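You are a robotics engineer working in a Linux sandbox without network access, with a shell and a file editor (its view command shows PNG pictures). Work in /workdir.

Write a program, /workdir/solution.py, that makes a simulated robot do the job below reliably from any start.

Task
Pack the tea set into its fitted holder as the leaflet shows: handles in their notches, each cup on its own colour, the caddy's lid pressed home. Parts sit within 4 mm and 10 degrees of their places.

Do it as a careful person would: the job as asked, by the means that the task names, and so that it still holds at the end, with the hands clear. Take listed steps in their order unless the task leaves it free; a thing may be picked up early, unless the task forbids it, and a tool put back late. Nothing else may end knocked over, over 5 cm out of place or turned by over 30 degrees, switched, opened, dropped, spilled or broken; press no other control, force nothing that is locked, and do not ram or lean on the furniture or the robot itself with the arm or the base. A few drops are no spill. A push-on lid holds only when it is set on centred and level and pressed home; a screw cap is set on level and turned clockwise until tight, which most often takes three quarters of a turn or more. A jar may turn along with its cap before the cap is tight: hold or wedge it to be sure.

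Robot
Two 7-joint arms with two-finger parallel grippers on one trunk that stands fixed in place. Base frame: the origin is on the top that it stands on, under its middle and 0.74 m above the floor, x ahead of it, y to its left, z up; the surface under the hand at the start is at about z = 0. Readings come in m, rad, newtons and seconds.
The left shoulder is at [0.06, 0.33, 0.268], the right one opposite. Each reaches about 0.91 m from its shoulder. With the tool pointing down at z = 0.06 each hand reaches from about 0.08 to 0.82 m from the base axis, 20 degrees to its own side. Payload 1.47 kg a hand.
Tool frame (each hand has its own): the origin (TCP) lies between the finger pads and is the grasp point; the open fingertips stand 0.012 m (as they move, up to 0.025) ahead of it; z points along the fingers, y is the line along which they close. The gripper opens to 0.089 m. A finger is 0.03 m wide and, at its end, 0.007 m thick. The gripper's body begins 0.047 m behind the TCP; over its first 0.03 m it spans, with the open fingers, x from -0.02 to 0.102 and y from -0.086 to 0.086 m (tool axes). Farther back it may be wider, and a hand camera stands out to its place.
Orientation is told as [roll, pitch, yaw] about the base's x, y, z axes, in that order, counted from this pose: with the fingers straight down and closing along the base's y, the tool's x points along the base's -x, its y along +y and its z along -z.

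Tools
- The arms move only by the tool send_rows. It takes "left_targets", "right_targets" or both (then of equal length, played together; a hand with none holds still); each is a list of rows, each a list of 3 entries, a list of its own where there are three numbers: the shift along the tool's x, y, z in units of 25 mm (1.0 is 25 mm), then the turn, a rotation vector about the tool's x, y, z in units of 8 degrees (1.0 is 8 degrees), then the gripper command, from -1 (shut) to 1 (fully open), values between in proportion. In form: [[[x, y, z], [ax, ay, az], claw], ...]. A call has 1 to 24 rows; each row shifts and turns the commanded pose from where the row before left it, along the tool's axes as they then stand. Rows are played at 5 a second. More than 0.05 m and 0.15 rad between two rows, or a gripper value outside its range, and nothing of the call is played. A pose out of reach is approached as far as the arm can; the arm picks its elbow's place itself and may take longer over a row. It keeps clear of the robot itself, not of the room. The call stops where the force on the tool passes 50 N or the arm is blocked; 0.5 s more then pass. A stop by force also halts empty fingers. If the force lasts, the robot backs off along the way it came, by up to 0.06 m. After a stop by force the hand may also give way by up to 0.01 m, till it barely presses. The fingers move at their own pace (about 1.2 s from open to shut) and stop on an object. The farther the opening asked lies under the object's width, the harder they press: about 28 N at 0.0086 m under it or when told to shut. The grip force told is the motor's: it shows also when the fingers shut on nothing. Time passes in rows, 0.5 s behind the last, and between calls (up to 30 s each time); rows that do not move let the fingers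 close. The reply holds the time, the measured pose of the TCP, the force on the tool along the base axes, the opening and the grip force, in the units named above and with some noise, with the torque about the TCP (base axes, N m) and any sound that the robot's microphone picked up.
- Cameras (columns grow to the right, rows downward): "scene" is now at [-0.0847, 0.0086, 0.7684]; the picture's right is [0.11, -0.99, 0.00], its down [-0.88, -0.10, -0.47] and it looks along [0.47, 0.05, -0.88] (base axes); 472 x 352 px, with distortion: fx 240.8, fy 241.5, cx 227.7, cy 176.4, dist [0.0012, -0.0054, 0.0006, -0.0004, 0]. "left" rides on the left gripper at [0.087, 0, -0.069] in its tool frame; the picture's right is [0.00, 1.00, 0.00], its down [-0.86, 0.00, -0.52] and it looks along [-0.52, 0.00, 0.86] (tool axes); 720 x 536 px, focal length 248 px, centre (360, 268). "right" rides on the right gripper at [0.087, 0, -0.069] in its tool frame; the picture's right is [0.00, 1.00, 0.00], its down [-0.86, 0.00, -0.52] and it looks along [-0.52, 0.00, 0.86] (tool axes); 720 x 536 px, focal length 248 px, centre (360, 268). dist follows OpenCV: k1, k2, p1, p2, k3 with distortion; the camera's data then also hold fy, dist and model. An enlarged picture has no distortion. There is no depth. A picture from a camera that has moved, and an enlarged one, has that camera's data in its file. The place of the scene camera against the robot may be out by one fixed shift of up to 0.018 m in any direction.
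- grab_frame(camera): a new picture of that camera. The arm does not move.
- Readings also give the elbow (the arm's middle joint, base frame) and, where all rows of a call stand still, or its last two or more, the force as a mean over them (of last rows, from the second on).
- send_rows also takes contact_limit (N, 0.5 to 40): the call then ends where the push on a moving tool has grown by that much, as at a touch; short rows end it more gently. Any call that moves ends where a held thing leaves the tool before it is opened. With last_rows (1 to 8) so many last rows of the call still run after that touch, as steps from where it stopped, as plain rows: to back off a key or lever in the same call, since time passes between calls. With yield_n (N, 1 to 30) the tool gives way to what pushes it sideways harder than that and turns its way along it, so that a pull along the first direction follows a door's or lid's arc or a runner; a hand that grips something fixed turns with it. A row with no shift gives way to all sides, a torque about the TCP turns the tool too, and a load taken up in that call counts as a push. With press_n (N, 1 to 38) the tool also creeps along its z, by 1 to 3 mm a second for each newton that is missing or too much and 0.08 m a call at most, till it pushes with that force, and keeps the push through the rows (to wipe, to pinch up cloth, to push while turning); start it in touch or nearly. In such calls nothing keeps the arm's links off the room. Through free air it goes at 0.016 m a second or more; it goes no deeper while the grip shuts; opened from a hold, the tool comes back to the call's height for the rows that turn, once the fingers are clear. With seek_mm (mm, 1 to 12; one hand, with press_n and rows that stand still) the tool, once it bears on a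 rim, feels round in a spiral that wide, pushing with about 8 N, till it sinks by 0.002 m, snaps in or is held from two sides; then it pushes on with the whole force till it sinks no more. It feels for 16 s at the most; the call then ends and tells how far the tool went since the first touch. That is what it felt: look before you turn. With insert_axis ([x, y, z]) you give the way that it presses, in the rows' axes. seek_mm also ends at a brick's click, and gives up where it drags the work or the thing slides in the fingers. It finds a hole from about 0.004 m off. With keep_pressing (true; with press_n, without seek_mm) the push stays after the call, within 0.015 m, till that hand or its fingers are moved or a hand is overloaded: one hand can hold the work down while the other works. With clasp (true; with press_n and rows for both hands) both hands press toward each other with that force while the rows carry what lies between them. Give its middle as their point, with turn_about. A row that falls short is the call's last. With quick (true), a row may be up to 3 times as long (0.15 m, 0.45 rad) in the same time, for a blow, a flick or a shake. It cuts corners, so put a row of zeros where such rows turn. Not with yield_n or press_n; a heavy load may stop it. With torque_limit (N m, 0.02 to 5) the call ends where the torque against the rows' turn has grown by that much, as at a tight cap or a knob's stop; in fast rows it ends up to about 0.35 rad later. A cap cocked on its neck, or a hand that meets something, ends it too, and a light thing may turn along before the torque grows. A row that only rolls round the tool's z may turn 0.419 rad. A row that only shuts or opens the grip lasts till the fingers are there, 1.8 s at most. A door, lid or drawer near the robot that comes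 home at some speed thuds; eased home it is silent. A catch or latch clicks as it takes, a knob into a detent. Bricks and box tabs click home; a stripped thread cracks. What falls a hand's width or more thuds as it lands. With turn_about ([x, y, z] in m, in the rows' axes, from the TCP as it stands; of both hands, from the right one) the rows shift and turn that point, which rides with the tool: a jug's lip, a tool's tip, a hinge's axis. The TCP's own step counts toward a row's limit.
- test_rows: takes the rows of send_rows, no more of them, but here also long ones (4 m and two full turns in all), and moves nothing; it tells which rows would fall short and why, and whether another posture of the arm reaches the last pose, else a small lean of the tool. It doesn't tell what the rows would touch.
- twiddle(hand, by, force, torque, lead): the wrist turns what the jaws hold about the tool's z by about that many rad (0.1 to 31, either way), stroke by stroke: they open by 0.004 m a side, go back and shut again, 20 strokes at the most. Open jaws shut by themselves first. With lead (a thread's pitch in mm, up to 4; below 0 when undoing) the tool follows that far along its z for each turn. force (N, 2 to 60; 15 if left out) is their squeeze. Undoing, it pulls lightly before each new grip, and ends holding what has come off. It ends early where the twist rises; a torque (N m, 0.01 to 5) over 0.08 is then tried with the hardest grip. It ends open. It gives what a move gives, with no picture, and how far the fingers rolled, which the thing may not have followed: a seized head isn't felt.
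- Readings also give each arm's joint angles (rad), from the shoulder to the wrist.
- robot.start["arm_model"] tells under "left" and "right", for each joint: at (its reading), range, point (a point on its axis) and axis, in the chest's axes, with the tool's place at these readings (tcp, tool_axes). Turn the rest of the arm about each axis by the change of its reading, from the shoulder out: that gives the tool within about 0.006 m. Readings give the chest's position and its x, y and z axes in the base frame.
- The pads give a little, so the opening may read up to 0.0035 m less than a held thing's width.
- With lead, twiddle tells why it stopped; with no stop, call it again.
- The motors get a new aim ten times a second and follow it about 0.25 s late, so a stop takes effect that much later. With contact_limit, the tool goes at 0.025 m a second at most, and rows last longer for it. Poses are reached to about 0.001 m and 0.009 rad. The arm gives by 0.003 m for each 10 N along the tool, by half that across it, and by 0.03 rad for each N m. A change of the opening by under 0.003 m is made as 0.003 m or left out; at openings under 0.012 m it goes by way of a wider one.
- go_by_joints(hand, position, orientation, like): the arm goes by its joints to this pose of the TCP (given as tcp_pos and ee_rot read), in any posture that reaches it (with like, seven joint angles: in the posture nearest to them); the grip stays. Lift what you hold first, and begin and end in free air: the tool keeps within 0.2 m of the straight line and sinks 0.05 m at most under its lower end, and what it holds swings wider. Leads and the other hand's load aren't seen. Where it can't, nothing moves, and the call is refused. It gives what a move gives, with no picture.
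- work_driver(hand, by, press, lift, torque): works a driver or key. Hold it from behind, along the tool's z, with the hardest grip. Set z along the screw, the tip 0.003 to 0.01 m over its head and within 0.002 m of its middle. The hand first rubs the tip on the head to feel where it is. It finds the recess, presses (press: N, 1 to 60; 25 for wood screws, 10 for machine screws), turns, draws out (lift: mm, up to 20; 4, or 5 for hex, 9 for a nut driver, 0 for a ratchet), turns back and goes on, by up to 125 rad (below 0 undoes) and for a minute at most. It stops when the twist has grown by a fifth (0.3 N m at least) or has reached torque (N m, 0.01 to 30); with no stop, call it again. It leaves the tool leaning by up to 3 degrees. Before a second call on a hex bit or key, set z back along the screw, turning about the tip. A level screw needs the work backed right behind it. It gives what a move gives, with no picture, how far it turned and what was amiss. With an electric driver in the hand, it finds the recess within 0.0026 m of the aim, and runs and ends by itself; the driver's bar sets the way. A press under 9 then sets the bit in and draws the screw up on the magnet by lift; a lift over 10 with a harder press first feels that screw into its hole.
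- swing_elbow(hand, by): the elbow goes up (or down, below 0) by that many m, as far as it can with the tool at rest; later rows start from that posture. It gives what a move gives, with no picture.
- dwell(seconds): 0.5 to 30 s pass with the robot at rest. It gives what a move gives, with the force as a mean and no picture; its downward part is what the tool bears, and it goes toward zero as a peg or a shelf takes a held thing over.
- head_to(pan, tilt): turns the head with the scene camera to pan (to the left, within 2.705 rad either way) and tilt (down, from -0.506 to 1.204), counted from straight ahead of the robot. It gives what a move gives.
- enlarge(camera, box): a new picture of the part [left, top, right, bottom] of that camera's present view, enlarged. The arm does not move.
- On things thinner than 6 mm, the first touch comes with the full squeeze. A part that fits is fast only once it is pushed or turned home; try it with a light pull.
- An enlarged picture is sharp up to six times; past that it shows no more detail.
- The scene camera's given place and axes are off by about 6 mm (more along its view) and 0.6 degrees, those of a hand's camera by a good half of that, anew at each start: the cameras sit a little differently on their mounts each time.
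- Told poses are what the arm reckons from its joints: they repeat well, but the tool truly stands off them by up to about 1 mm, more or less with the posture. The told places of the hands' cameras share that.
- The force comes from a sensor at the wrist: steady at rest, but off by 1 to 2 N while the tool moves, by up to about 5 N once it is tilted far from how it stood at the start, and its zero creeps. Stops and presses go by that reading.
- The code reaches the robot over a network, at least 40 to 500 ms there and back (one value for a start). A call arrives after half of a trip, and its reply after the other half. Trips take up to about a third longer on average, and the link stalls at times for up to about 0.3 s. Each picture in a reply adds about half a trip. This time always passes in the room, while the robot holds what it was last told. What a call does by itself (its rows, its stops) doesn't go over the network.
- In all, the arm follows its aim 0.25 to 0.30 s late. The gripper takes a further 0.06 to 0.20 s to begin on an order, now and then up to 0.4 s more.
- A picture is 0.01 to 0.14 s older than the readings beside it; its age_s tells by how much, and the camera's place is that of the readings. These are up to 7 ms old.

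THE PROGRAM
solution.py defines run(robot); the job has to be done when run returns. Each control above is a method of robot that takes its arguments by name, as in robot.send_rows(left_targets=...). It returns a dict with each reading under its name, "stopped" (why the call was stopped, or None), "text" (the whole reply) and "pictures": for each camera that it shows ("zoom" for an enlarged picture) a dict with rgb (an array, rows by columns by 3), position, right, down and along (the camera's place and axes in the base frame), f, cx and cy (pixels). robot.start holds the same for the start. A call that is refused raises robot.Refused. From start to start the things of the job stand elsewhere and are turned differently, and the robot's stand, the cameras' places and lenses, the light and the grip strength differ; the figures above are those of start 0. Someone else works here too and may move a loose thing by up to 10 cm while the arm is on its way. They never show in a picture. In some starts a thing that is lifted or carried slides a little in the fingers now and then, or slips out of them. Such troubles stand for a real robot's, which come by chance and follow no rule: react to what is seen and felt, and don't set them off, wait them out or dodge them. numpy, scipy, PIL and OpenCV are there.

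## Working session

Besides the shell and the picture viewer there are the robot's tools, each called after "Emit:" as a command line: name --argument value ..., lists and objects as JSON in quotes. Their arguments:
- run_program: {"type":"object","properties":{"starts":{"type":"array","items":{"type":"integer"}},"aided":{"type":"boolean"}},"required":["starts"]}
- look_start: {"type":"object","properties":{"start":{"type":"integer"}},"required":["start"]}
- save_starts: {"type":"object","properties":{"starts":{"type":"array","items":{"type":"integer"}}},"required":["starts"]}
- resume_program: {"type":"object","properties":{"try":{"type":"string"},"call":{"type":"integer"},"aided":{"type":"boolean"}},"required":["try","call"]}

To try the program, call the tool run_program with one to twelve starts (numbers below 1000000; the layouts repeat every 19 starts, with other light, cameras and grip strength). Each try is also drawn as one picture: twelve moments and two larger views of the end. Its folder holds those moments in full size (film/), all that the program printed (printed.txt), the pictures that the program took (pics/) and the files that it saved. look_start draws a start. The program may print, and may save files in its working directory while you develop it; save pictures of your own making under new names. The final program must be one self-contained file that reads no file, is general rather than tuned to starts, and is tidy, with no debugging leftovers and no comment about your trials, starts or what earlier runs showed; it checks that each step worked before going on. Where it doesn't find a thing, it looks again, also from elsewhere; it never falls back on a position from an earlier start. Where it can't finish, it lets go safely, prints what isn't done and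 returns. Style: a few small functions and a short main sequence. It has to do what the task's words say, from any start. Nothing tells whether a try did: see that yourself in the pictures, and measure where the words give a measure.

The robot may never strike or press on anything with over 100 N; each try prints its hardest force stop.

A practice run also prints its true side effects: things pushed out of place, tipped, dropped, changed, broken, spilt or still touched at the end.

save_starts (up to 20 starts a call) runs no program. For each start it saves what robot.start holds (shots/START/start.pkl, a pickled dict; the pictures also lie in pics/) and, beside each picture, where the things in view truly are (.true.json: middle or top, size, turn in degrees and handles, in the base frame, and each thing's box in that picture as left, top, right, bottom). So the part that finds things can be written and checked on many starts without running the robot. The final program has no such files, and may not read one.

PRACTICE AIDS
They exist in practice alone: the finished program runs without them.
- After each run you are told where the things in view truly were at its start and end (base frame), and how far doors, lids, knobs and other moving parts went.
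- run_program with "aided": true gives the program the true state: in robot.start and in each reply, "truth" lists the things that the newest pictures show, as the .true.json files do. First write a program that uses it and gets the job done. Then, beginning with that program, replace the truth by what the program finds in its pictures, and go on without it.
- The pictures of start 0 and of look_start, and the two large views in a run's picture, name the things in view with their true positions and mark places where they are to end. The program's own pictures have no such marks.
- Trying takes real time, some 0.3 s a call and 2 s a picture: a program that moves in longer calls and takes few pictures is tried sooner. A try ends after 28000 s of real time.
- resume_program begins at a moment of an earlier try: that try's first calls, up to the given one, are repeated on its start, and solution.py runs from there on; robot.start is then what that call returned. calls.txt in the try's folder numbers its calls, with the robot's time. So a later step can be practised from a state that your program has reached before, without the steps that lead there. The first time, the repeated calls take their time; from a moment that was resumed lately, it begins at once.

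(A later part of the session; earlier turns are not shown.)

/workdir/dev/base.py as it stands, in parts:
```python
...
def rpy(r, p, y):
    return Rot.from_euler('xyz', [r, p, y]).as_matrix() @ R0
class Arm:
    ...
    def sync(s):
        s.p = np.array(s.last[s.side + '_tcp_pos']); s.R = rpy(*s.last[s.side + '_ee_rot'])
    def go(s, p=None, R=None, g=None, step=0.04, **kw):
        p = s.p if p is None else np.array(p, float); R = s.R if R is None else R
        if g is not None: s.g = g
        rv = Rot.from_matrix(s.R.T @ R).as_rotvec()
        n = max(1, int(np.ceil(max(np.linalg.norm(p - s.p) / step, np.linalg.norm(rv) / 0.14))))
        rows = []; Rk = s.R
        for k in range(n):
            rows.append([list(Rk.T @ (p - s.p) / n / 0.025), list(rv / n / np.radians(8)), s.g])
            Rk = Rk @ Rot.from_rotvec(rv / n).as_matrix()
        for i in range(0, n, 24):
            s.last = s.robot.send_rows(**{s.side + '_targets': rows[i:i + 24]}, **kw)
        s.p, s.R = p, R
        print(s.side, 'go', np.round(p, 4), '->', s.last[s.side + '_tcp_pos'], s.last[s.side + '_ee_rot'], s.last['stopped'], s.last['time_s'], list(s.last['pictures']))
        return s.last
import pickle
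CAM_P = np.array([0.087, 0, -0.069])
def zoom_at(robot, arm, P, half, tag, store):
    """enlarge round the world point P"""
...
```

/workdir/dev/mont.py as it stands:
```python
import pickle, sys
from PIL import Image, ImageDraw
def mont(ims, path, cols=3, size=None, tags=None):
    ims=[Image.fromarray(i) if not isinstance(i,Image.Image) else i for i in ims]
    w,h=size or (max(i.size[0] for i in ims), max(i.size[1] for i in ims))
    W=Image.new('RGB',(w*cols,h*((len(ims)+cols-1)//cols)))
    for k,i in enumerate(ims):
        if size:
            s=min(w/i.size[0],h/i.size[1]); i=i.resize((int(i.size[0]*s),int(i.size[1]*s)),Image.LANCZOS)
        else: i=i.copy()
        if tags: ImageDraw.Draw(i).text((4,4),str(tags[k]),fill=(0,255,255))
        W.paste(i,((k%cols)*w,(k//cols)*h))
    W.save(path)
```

View /workdir/view/a.png

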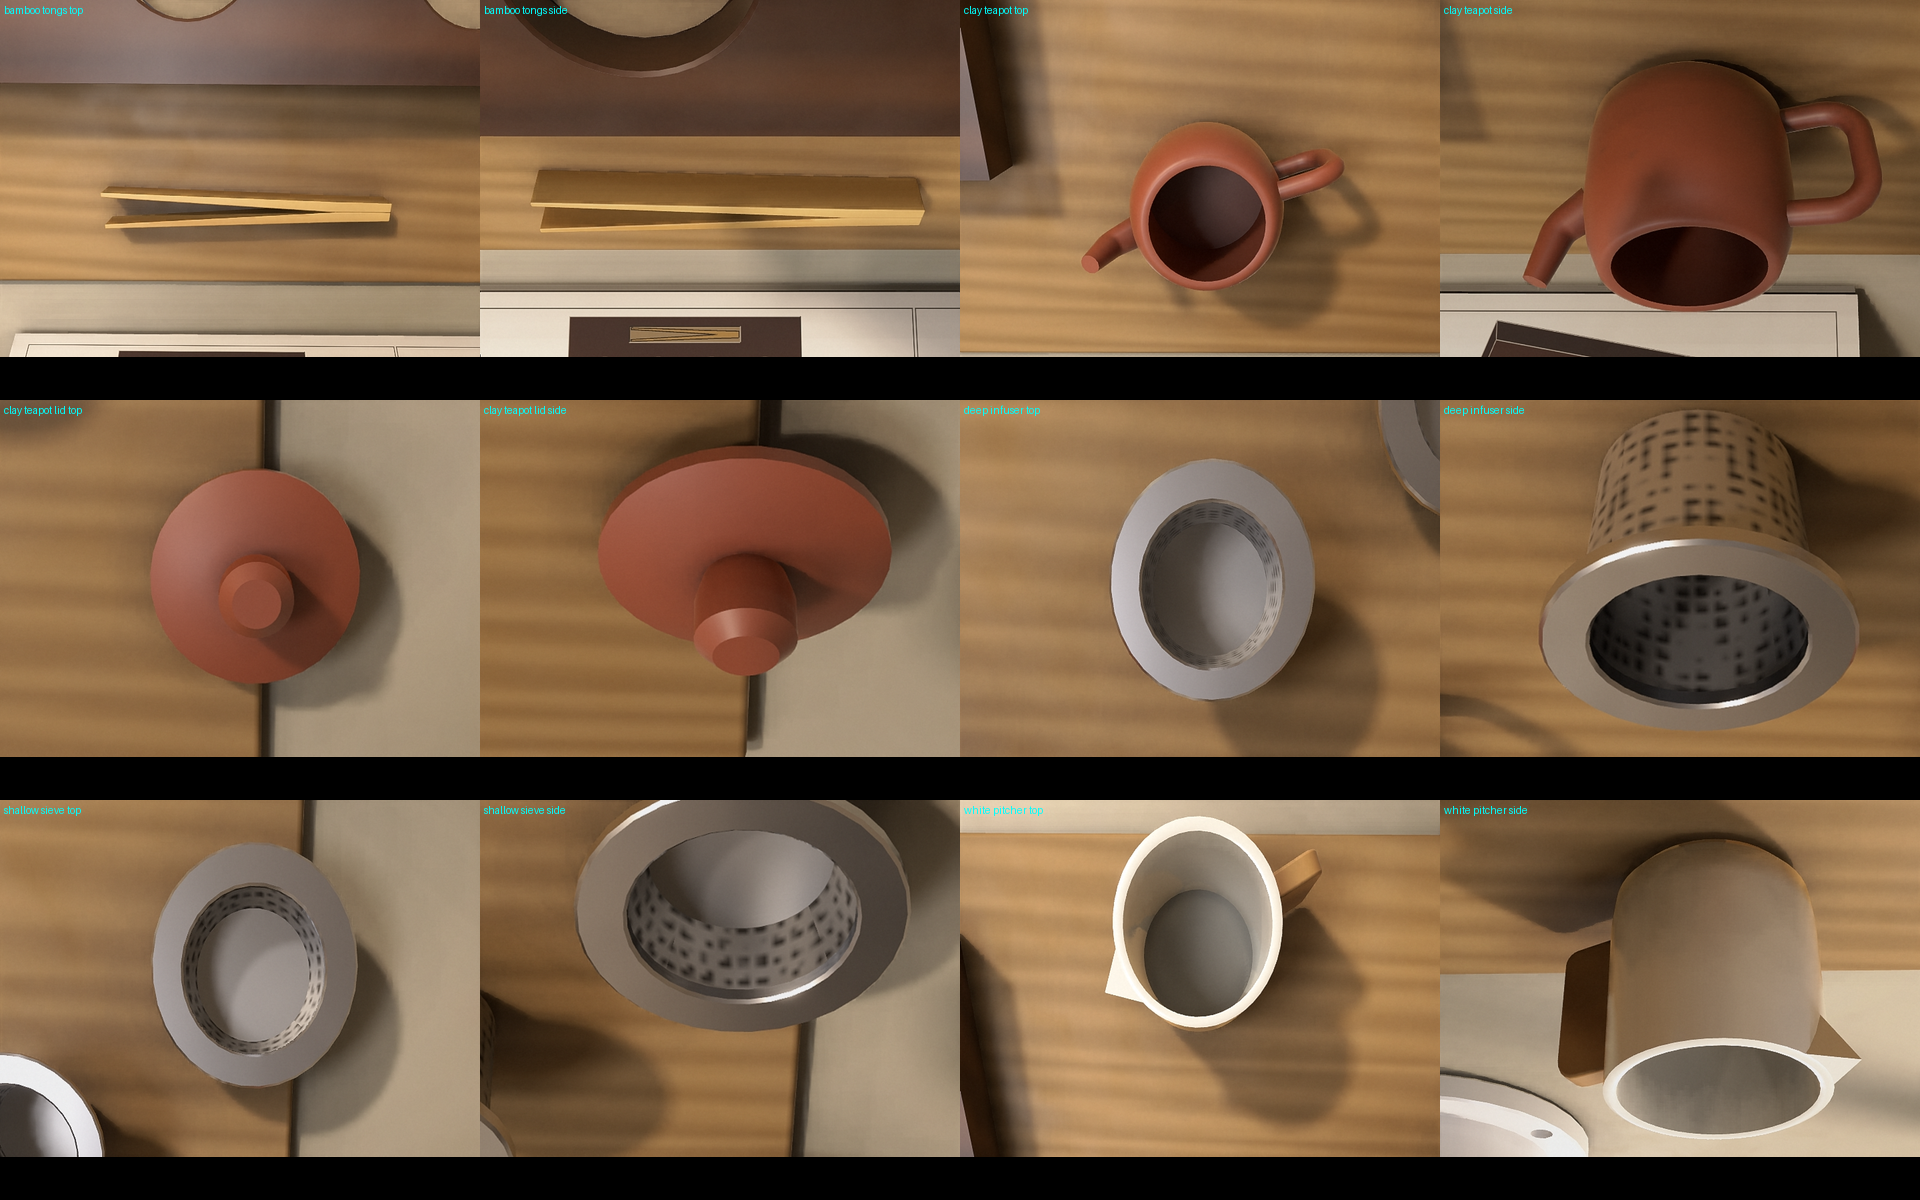

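View /workdir/view/b.png

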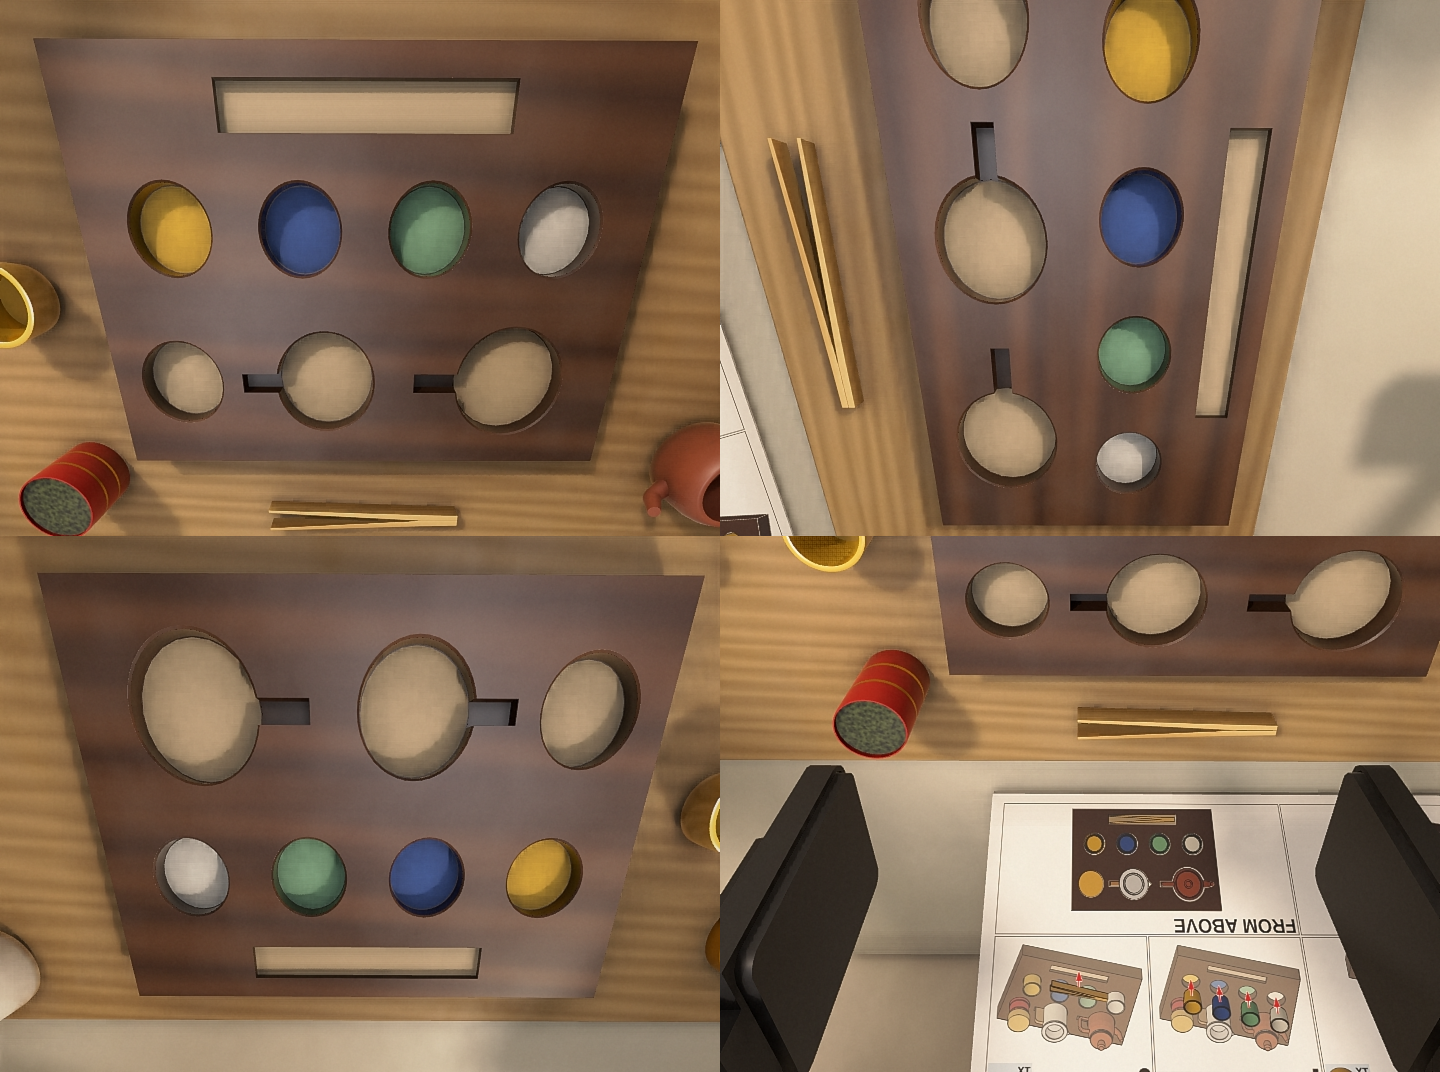

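```bash
cd /workdir; python3 - <<'EOF'
s=open('dev/base.py').read()
s=s.replace("""        s.p, s.R = p, R
        print(""","""        s.p, s.R = p, R
        if s.last['stopped'] or np.linalg.norm(np.array(s.last[s.side + '_tcp_pos']) - p) > 0.003:
            print('SHORT', s.last['stopped'], [l for l in s.last['text'].splitlines() if not l.startswith(('left_', 'right_', 'chest', 'head', 'time'))], {k: v for k, v in s.last.items() if k not in s.robot.start})
            s.sync()
        print(""")
open('dev/base.py','w').write(s)
EOF
cat dev/base.py > solution.py; cat >> solution.py <<'EOF'
def run(robot):
    L, R = Arm(robot, 'left'), Arm(robot, 'right')
    T = {t['name']: t for t in robot.start['truth']}
    S = []
    L.go([0.35, 0.35, 0.30])
    H = np.array(T['fitted tea holder']['centre'])
    print(robot.test_rows(right_targets=[[[0, 0, 0], [0, 0, -30], 1]]))
    print(robot.test_rows(right_targets=[[[0, 0, 0], [0, 0, 30], 1]]))
    print(robot.test_rows(right_targets=[[[12, -6, 10], [0, 0, 0], 1]]))
    def holder(A):
        for yaw in (0, -90, -179.9, -270):
            Rm = rpy(0, 0, np.radians(yaw))
            A.go(H * [1, 1, 0] + [0, 0, 0.25] - Rm @ [0.06, 0, 0], Rm)
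            zoom_at(robot, A, H + [0, 0, 0.014], 0.17, f'holder{yaw}', S)
        A.go(None, rpy(0, 0, np.radians(-135))); A.go(None, rpy(0, 0, 0))
    def things(A, names):
        for n in names:
            c = np.array(T[n]['centre']); half = T[n]['size'][0] * 0.5 + 0.015
            A.go([c[0] + (0.087 if c[0] < 0.42 else 0.03), c[1], 0.17], rpy(0, 0, 0))
            zoom_at(robot, A, c, half, n + ' top', S)
            if c[0] > 0.37:
                A.go([c[0] - 0.06, c[1], 0.115], rpy(0, -0.35, 0))
            else:
                A.go([c[0] + 0.06, c[1], 0.17], rpy(0, 0, np.radians(-90)))
                A.go([c[0] + 0.06, c[1], 0.115], rpy(0, -0.35, np.radians(-179)))
            zoom_at(robot, A, c, half, n + ' side', S)
            A.go(A.p * [1, 1, 0] + [0, 0, 0.17], rpy(0, 0, 0))
    holder(R)
    things(R, ['red tea caddy', 'small yellow cup', 'small white cup', 'small green cup', 'small blue cup', 'gold caddy lid'])
    # the fingers, seen by the other hand
    R.go([0.36, -0.03, 0.22], rpy(0, 0, 0))
    L.go([0.36, 0.16, 0.25], rpy(0, 0, 0))
    L.go([0.36, 0.14, 0.22], rpy(0, -0.9, -np.pi / 2 * 0.0))
    R.go([0.50, 0.06, 0.30], rpy(0, 0, 0)) if False else None
    L.go([0.36, 0.3, 0.25], rpy(0, 0, 0))
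    robot.head_to(pan=0, tilt=0.85)
    R.go([0.30, 0.0, 0.42], rpy(0, 0.9, 0))
    for g in (1, 0.3, 0, -0.3, -0.6, -1):
        R.go(g=g); r = R.go(); print(g, r['right_grip_width'], r['right_finger_force'])
        zoom_at(robot, R, R.p + R.R @ [0, 0, 0.01], 0.06, f'fingers{g}', S)
        p = robot.grab_frame(camera='scene')['pictures']['scene']
        d = R.p + R.R @ [0, 0, -0.02] - p['position']
        u, v = p['cx'] + p['f'] * d @ p['right'] / (d @ p['along']), p['cy'] + p['f'] * d @ p['down'] / (d @ p['along'])
        z = robot.enlarge(camera='scene', box=[u - 50, v - 38, u + 50, v + 38])
        S.append(dict(tag=f'scene{g}', side='scene', pic=z['pictures']['zoom'], tcp=r['right_tcp_pos'], rot=r['right_ee_rot'], width=r['right_grip_width']))
    pickle.dump(S, open('views.pkl', 'wb'))
EOF
```

```text
(no output)
```

Emit:
run_program --starts '[14]' --aided true

```text
start 14: the program ran to its end; ended at 124 s after 84 calls; force stops 0; side effects: none; picture: runs/005_start14/film.png
truly, at the start (base frame, m): clay teapot middle [0.425, 0.201, 0.032], turned 110.0 degrees; deep infuser middle [0.35, 0.301, 0.024], turned -180.0 degrees; clay teapot lid middle [0.428, 0.378, 0.02], turned 29.0 degrees; white pitcher middle [0.233, 0.221, 0.035], turned 119.0 degrees; shallow sieve middle [0.307, 0.367, 0.015], turned -176.0 degrees; small white cup middle [0.427, -0.417, 0.024], turned -53.0 degrees; small green cup middle [0.329, -0.32, 0.024], turned -28.0 degrees; small blue cup middle [0.288, -0.396, 0.024], turned -62.0 degrees; small yellow cup middle [0.327, -0.211, 0.024], turned -108.0 degrees; red tea caddy middle [0.434, -0.201, 0.034], turned 154.0 degrees; bamboo tongs middle [0.465, -0.02, 0.014], turned -90.0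 degrees; gold caddy lid middle [0.255, -0.26, 0.014], turned 87.0 degrees; tea set leaflet middle [0.633, 0.062, 0.133], turned -90.0 degrees; fitted tea holder middle [0.32, -0.02, 0.02], turned -90.0 degrees; tea board middle [0.35, -0.02, 0.003], turned -90.0 degrees
truly, at the end (base frame, m): clay teapot middle [0.425, 0.201, 0.032], turned 110.0 degrees; deep infuser middle [0.35, 0.301, 0.024], turned -180.0 degrees; clay teapot lid middle [0.428, 0.378, 0.02], turned 29.0 degrees; white pitcher middle [0.233, 0.221, 0.035], turned 119.0 degrees; shallow sieve middle [0.307, 0.367, 0.015], turned -176.0 degrees; small white cup middle [0.427, -0.417, 0.024], turned -53.0 degrees; small green cup middle [0.329, -0.32, 0.024], turned -28.0 degrees; small blue cup middle [0.288, -0.396, 0.024], turned -62.0 degrees; small yellow cup middle [0.327, -0.211, 0.024], turned -108.0 degrees; red tea caddy middle [0.434, -0.201, 0.034], turned 154.0 degrees; bamboo tongs middle [0.465, -0.02, 0.014], turned -90.0 degrees; gold caddy lid middle [0.255, -0.26, 0.014], turned 87.0 degrees; tea set leaflet middle [0.633, 0.062, 0.133], turned -90.0 degrees; fitted tea holder middle [0.32, -0.02, 0.02], turned -90.0 degrees; tea board middle [0.35, -0.02, 0.003], turned -90.0 degrees
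 57.9 []
right go [ 0.389 -0.32   0.17 ] -> [0.3882, -0.3198, 0.1701] [-0.002, 0.0, -0.002] None 63.5 []
right go [ 0.375 -0.396  0.17 ] -> [0.3737, -0.3961, 0.1698] [0.0, 0.0, -0.004] None 64.7 []
right go [ 0.348 -0.396  0.17 ] -> [0.3467, -0.3958, 0.1698] [-0.004, -0.001, -1.574] None 68.1 []
right go [ 0.348 -0.396  0.115] -> [0.3471, -0.3957, 0.1147] [-0.002, -0.349, -3.122] None 71.3 []
right go [ 0.348 -0.396  0.17 ] -> [0.3469, -0.395, 0.1701] [0.001, 0.0, -0.002] None 76.9 []
right go [ 0.342 -0.26   0.17 ] -> [0.341, -0.2587, 0.1701] [-0.002, 0.0, -0.006] None 78.6 []
right go [ 0.315 -0.26   0.17 ] -> [0.3141, -0.2595, 0.1705] [0.004, -0.002, -1.576] None 82.1 []
right go [ 0.315 -0.26   0.115] -> [0.3148, -0.2595, 0.1152] [-0.002, -0.349, -3.123] None 85.2 []
right go [ 0.315 -0.26   0.17 ] -> [0.3143, -0.2594, 0.1696] [0.002, -0.003, 0.0] None 90.9 []
right go [ 0.36 -0.03  0.22] -> [0.3601, -0.0304, 0.2208] [0.002, -0.004, -0.003] None 93.7 []
left go [0.36 0.16 0.25] -> [0.3596, 0.1592, 0.2499] [0.001, 0.0, 0.0] None 95.6 []
left go [0.36 0.14 0.22] -> [0.36, 0.1406, 0.2197] [0.004, -0.902, 0.0] None 97.8 []
left go [0.36 0.3  0.25] -> [0.3591, 0.3, 0.2498] [-0.002, -0.002, -0.003] None 100.0 []
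right go [0.3  0.   0.42] -> [0.2989, 0.0014, 0.419] [-0.005, 0.899, 0.0] None 104.3 []
right go [0.3  0.   0.42] -> [0.299, 0.0012, 0.4191] [-0.005, 0.899, -0.001] None 105.2 []
right go [0.3  0.   0.42] -> [0.299, 0.0012, 0.4191] [-0.005, 0.899, -0.001] None 106.2 []
1 0.0888 0.0
right go [0.3  0.   0.42] -> [0.299, 0.0011, 0.419] [-0.005, 0.899, -0.011] None 108.8 []
right go [0.3  0.   0.42] -> [0.299, 0.0011, 0.419] [-0.005, 0.899, -0.011] None 109.8 []
0.3 0.058 0.2
right go [0.3  0.   0.42] -> [0.2989, 0.0011, 0.4193] [-0.005, 0.899, -0.011] None 112.0 []
right go [0.3  0.   0.42] -> [0.2989, 0.0011, 0.4193] [-0.005, 0.899, -0.011] None 113.0 []
0 0.0447 0.1
right go [0.3  0.   0.42] -> [0.2989, 0.0011, 0.4193] [-0.005, 0.899, -0.011] None 115.2 []
right go [0.3  0.   0.42] -> [0.2989, 0.0011, 0.4193] [-0.005, 0.899, -0.011] None 116.2 []
-0.3 0.0309 0.1
right go [0.3  0.   0.42] -> [0.2989, 0.0011, 0.4193] [-0.005, 0.899, -0.011] None 118.4 []
right go [0.3  0.   0.42] -> [0.2989, 0.0011, 0.4193] [-0.005, 0.899, -0.011] None 119.4 []
-0.6 0.0181 0.1
right go [0.3  0.   0.42] -> [0.2989, 0.0011, 0.4193] [-0.005, 0.899, -0.011] None 121.6 []
right go [0.3  0.   0.42] -> [0.2989, 0.0011, 0.4193] [-0.005, 0.899, -0.011] None 122.6 []
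-1 0.0 22.6
```

```bash
cd /workdir; head -12 runs/005_start14/printed.txt | cut -c1-900; grep SHORT runs/005_start14/printed.txt | cut -c1-600; python3 -c "
import sys; sys.path.insert(0,'dev')
from mont import *
S=pickle.load(open('runs/005_start14/views.pkl','rb'))
mont([s['pic']['rgb'] for s in S[4:16]],'view/a.png',4,(480,358),[s['tag'] for s in S[4:16]])
mont([s['pic']['rgb'] for s in S[16:]],'view/b.png',4,(480,358),[s['tag'] for s in S[16:]])
"
```

```text
left go [0.35 0.35 0.3 ] -> [0.3499, 0.3504, 0.3004] [-0.002, 0.0, 0.0] None 2.2 []
{'stopped': None, 'text': "right hand would fall short: row 1 (row 1: the arm would meet the robot's body; short by 0.0 m and 2.688 rad; another posture of the arm reaches the last pose)", 'right hand would fall short': "row 1 (row 1: the arm would meet the robot's body; short by 0.0 m and 2.688 rad; another posture of the arm reaches the last pose)", 'truth': [{'name': 'clay teapot', 'centre': [0.425, 0.201, 0.032], 'size': [0.104, 0.057, 0.052], 'yaw': 110.0, 'tilt': 0, 'foot_top_z': [0.006, 0.058]}, {'name': 'deep infuser', 'centre': [0.35, 0.301, 0.024], 'size': [0.049, 0.047, 0.035], 'yaw': -180.0, 'tilt': 0, 'foot_top_z': [0.006, 0.041]}, {'name': 'clay teapot lid', 'centre': [0.428, 0.378, 0.02], 'size': [0.046, 0.046, 0.028], 'yaw': 29.0, 'tilt': 0, 'foot_top_z': [0.006, 0.034]}, {'name': 'white pitcher', 'centre': [0.233, 0.221, 0.035], 'size': [0.078, 0.052, 0.058], 'yaw': 119.
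{'stopped': None, 'text': 'every row is in reach', 'every row is in reach': '', 'truth': [{'name': 'clay teapot', 'centre': [0.425, 0.201, 0.032], 'size': [0.104, 0.057, 0.052], 'yaw': 110.0, 'tilt': 0, 'foot_top_z': [0.006, 0.058]}, {'name': 'deep infuser', 'centre': [0.35, 0.301, 0.024], 'size': [0.049, 0.047, 0.035], 'yaw': -180.0, 'tilt': 0, 'foot_top_z': [0.006, 0.041]}, {'name': 'clay teapot lid', 'centre': [0.428, 0.378, 0.02], 'size': [0.046, 0.046, 0.028], 'yaw': 29.0, 'tilt': 0, 'foot_top_z': [0.006, 0.034]}, {'name': 'white pitcher', 'centre': [0.233, 0.221, 0.035], 'size': [0.078, 0.052, 0.058], 'yaw': 119.0, 'tilt': 0, 'foot_top_z': [0.006, 0.064]}, {'name': 'shallow sieve', 'centre': [0.307, 0.367, 0.015], 'size': [0.056, 0.053, 0.017], 'yaw': -176.0, 'tilt': 0, 'foot_top_z': [0.006, 0.023]}, {'name': 'small white cup', 'centre': [0.427, -0.417, 0.024], 'size': [0.041, 0.03
{'stopped': None, 'text': "right hand would fall short: row 1 (row 1: the arm would meet the robot's body; short by 0.143 m and 0.0 rad; no clear posture reaches the last pose from here)", 'right hand would fall short': "row 1 (row 1: the arm would meet the robot's body; short by 0.143 m and 0.0 rad; no clear posture reaches the last pose from here)", 'truth': [{'name': 'clay teapot', 'centre': [0.425, 0.201, 0.032], 'size': [0.104, 0.057, 0.052], 'yaw': 110.0, 'tilt': 0, 'foot_top_z': [0.006, 0.058]}, {'name': 'deep infuser', 'centre': [0.35, 0.301, 0.024], 'size': [0.049, 0.047, 0.035], 'yaw': -180.0, 'tilt': 0, 'foot_top_z': [0.006, 0.041]}, {'name': 'clay teapot lid', 'centre': [0.428, 0.378, 0.02], 'size': [0.046, 0.046, 0.028], 'yaw': 29.0, 'tilt': 0, 'foot_top_z': [0.006, 0.034]}, {'name': 'white pitcher', 'centre': [0.233, 0.221, 0.035], 'size': [0.078, 0.052, 0.058], 'yaw': 119.
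right go [ 0.38 -0.02  0.25] -> [0.3797, -0.0197, 0.2497] [-0.002, -0.002, -0.004] None 4.6 []
right go [ 0.32 -0.08  0.25] -> [0.3202, -0.08, 0.2496] [0.002, 0.004, -1.574] None 8.0 []
right go [ 0.26   -0.0201  0.25  ] -> [0.2598, -0.02, 0.2495] [-0.002, 0.002, -3.138] None 11.6 []
right go [0.32 0.04 0.25] -> [0.32, 0.0397, 0.2495] [0.002, 0.004, 1.569] None 15.1 []
right go [0.32 0.04 0.25] -> [0.3197, 0.0396, 0.2498] [0.002, -0.002, -2.358] None 19.5 []
right go [0.32 0.04 0.25] -> [0.3196, 0.0394, 0.2493] [0.003, -0.002, 0.002] None 23.6 []
right go [ 0.464 -0.201  0.17 ] -> [0.4638, -0.2019, 0.1698] [0.005, 0.0, 0.0] None 26.0 []
right go [ 0.374 -0.201  0.115] -> [0.3734, -0.2007, 0.1149] [0.004, -0.354, 0.002] None 27.6 []
```

View /workdir/view/a.png

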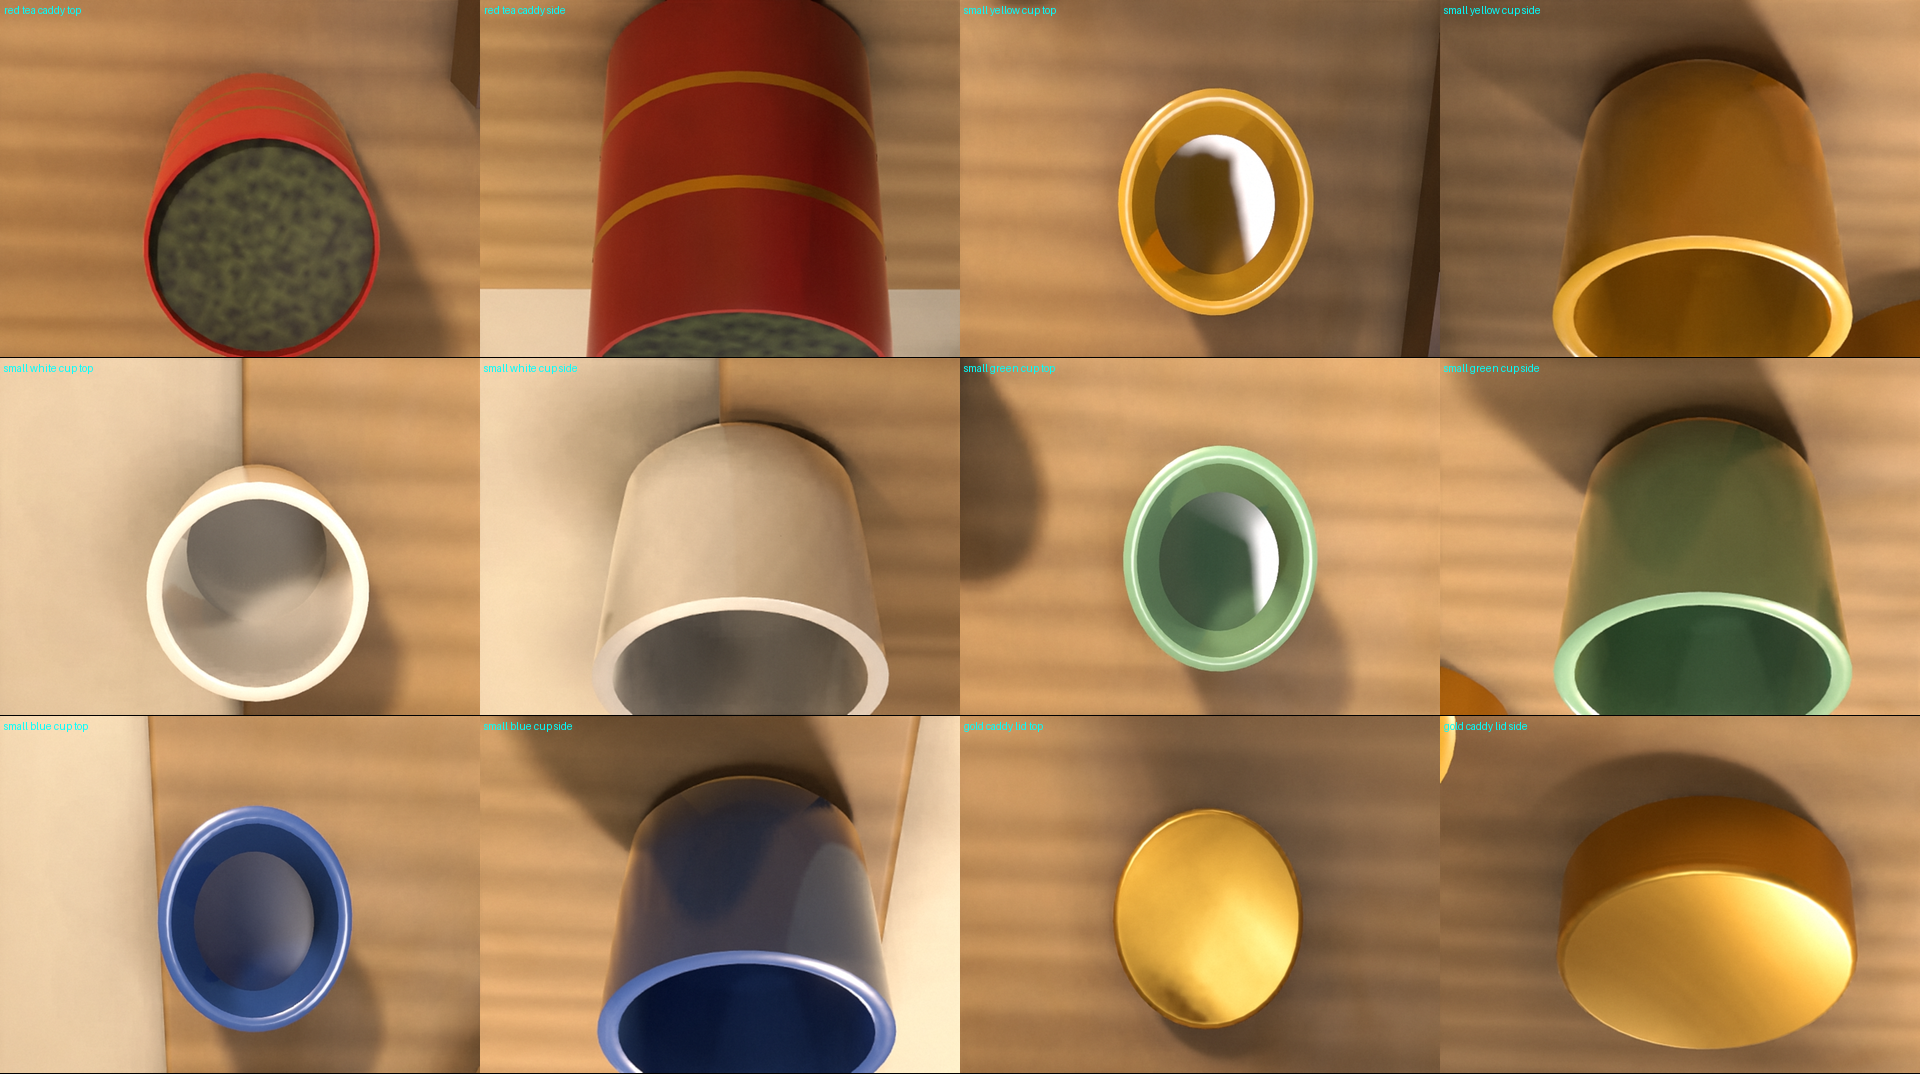

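View /workdir/view/b.png

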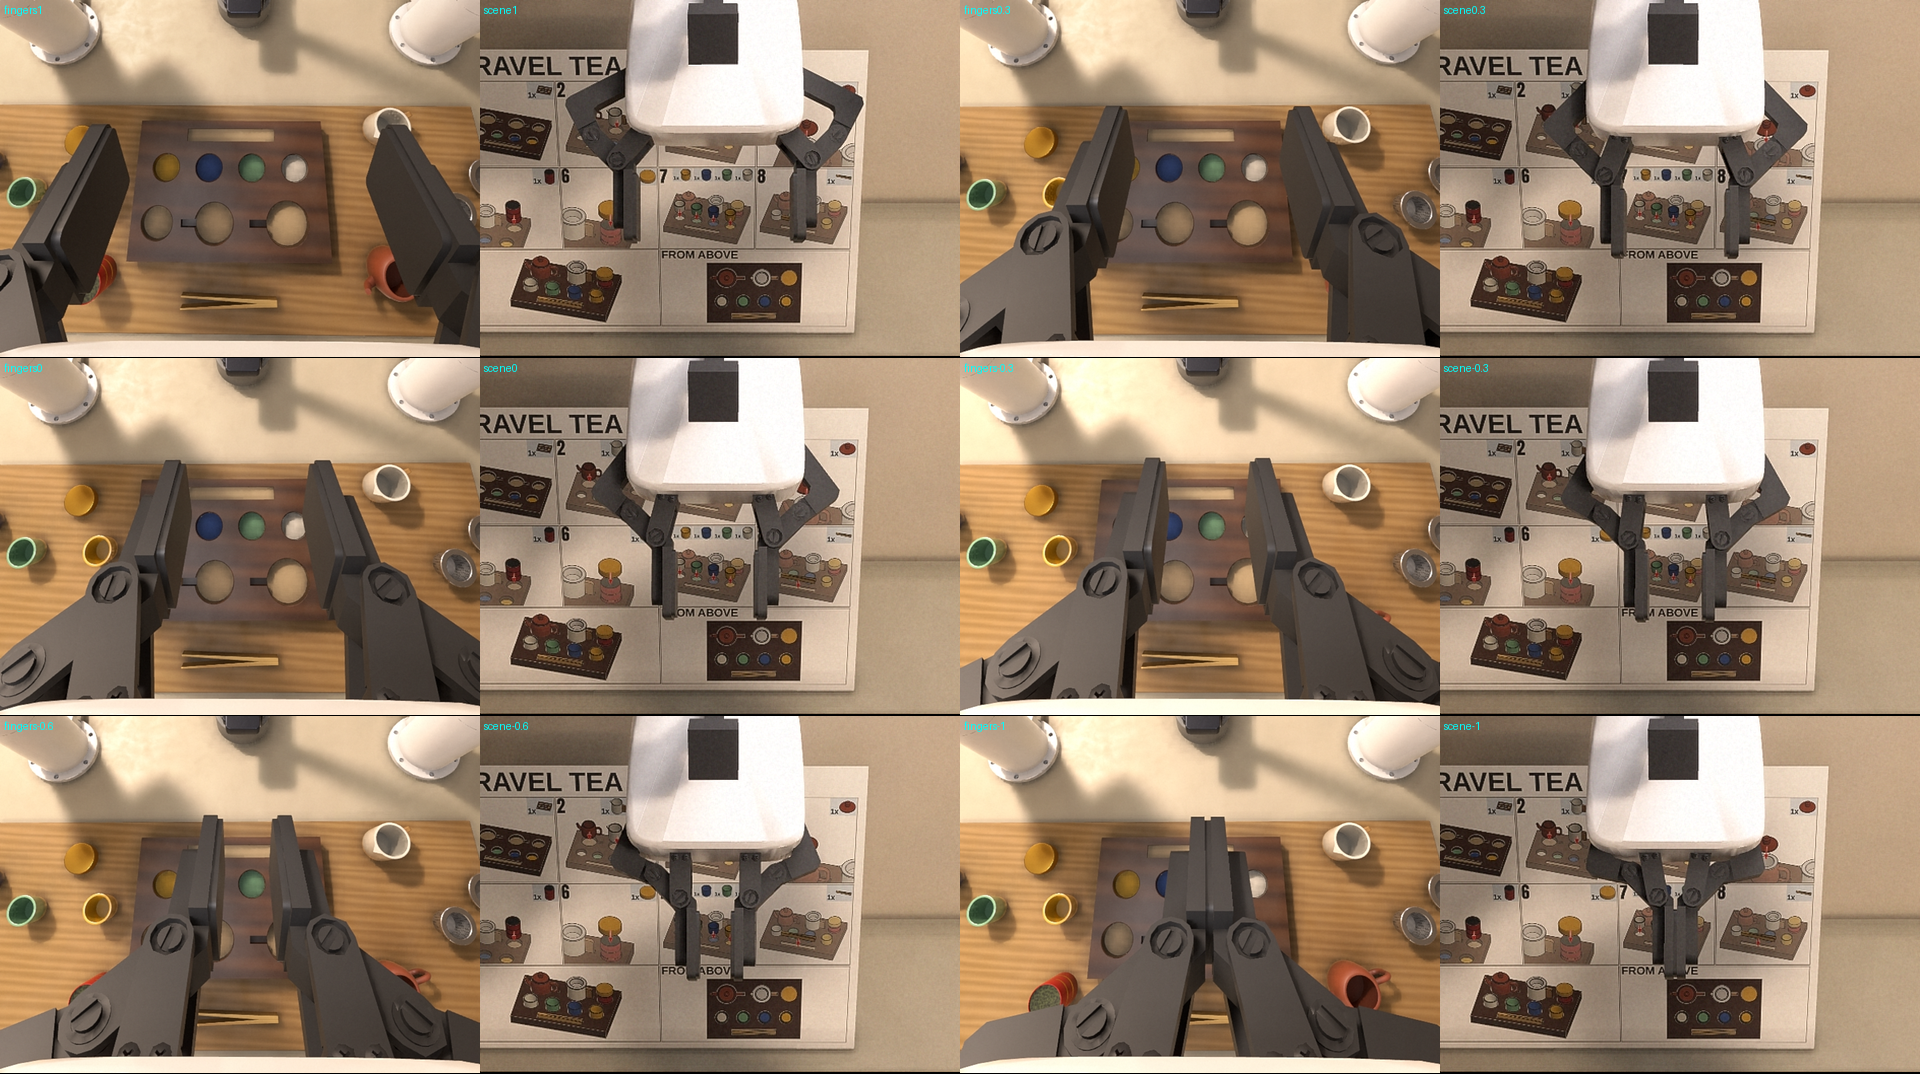

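```bash
cd /workdir; cat > dev/geo.py <<'EOF'
import numpy as np, cv2, pickle
from scipy.spatial.transform import Rotation as Rot
from scipy.ndimage import map_coordinates, gaussian_filter
from scipy.optimize import least_squares
R0 = np.diag([-1.0, 1.0, -1.0])
def rpy(r, p, y): return Rot.from_euler('xyz', [r, p, y]).as_matrix() @ R0
def axes(p):
    A = np.array([p['right'], p['down'], p['along']]); u, _, v = np.linalg.svd(A); return u @ v
def corrected(p, m):
    A = axes(p); q = dict(p)
    q['position'] = p['position'] + A.T @ m[:3]
    A = Rot.from_rotvec(m[3:6]).as_matrix().T @ A
    q['right'], q['down'], q['along'] = A
    return q
def proj(p, P):
    d = (P - p['position']) @ axes(p).T
    return np.stack([p['cx'] + p['f'] * d[..., 0] / d[..., 2], p['cy'] + p['f'] * d[..., 1] / d[..., 2]], -1)
def rectify(p, c, half, res, z):
    xs = c[0] + np.arange(half[0], -half[0], -res); ys = c[1] + np.arange(half[1], -half[1], -res)
    X, Y = np.meshgrid(xs, ys, indexing='ij')
    uv = proj(p, np.stack([X, Y, np.full_like(X, z)], -1)).astype(np.float32)
    return cv2.remap(p['rgb'], uv[..., 0], uv[..., 1], cv2.INTER_LINEAR)
EOF
python3 -c "
import sys; sys.path.insert(0,'dev')
from mont import *; from geo import *
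S=pickle.load(open('runs/004_start14/views.pkl','rb'))
ims=[rectify(S[i]['pic'],[0.32,-0.02],[0.11,0.16],0.0004,0.034) for i in (0,5,10,15)]
for im in ims:
    im[::25,:,:]=im[::25,:,:]//2+60; im[:,::25]=im[:,::25]//2+60; im[275,:]=255; im[:,400]=255
mont(ims,'view/a.png',2)
for i in (0,5,10,15,20,21,22):
    s=S[i]; R=rpy(*s['rot']); print(np.round(R.T@(s['pic']['position']-s['tcp']),4), np.round(R.T@s['pic']['along'],4), np.round(R.T@s['pic']['right'],4))
"
```

```text
[ 0.085  -0.0018 -0.0685] [-5.165e-01  5.000e-04  8.564e-01] [1.6e-03 1.0e+00 4.0e-04]
[ 0.0853 -0.002  -0.0683] [-5.176e-01  6.000e-04  8.556e-01] [0.001 1.    0.   ]
[ 0.0852 -0.0017 -0.0686] [-5.179e-01  6.000e-04  8.555e-01] [-5.0e-04  1.0e+00 -1.1e-03]
[ 0.0853 -0.0016 -0.0682] [-0.517  -0.0009  0.8561] [6.0e-04 1.0e+00 1.5e-03]
[ 0.085  -0.0021 -0.0685] [-0.5162  0.0011  0.8565] [3.1e-03 1.0e+00 6.0e-04]
[ 0.0853 -0.0018 -0.0683] [-0.5191  0.0021  0.8546] [ 0.0019  1.     -0.0012]
[ 0.0856 -0.0018 -0.0689] [-5.151e-01 -3.000e-04  8.571e-01] [-1.3e-03  1.0e+00 -5.0e-04]
```

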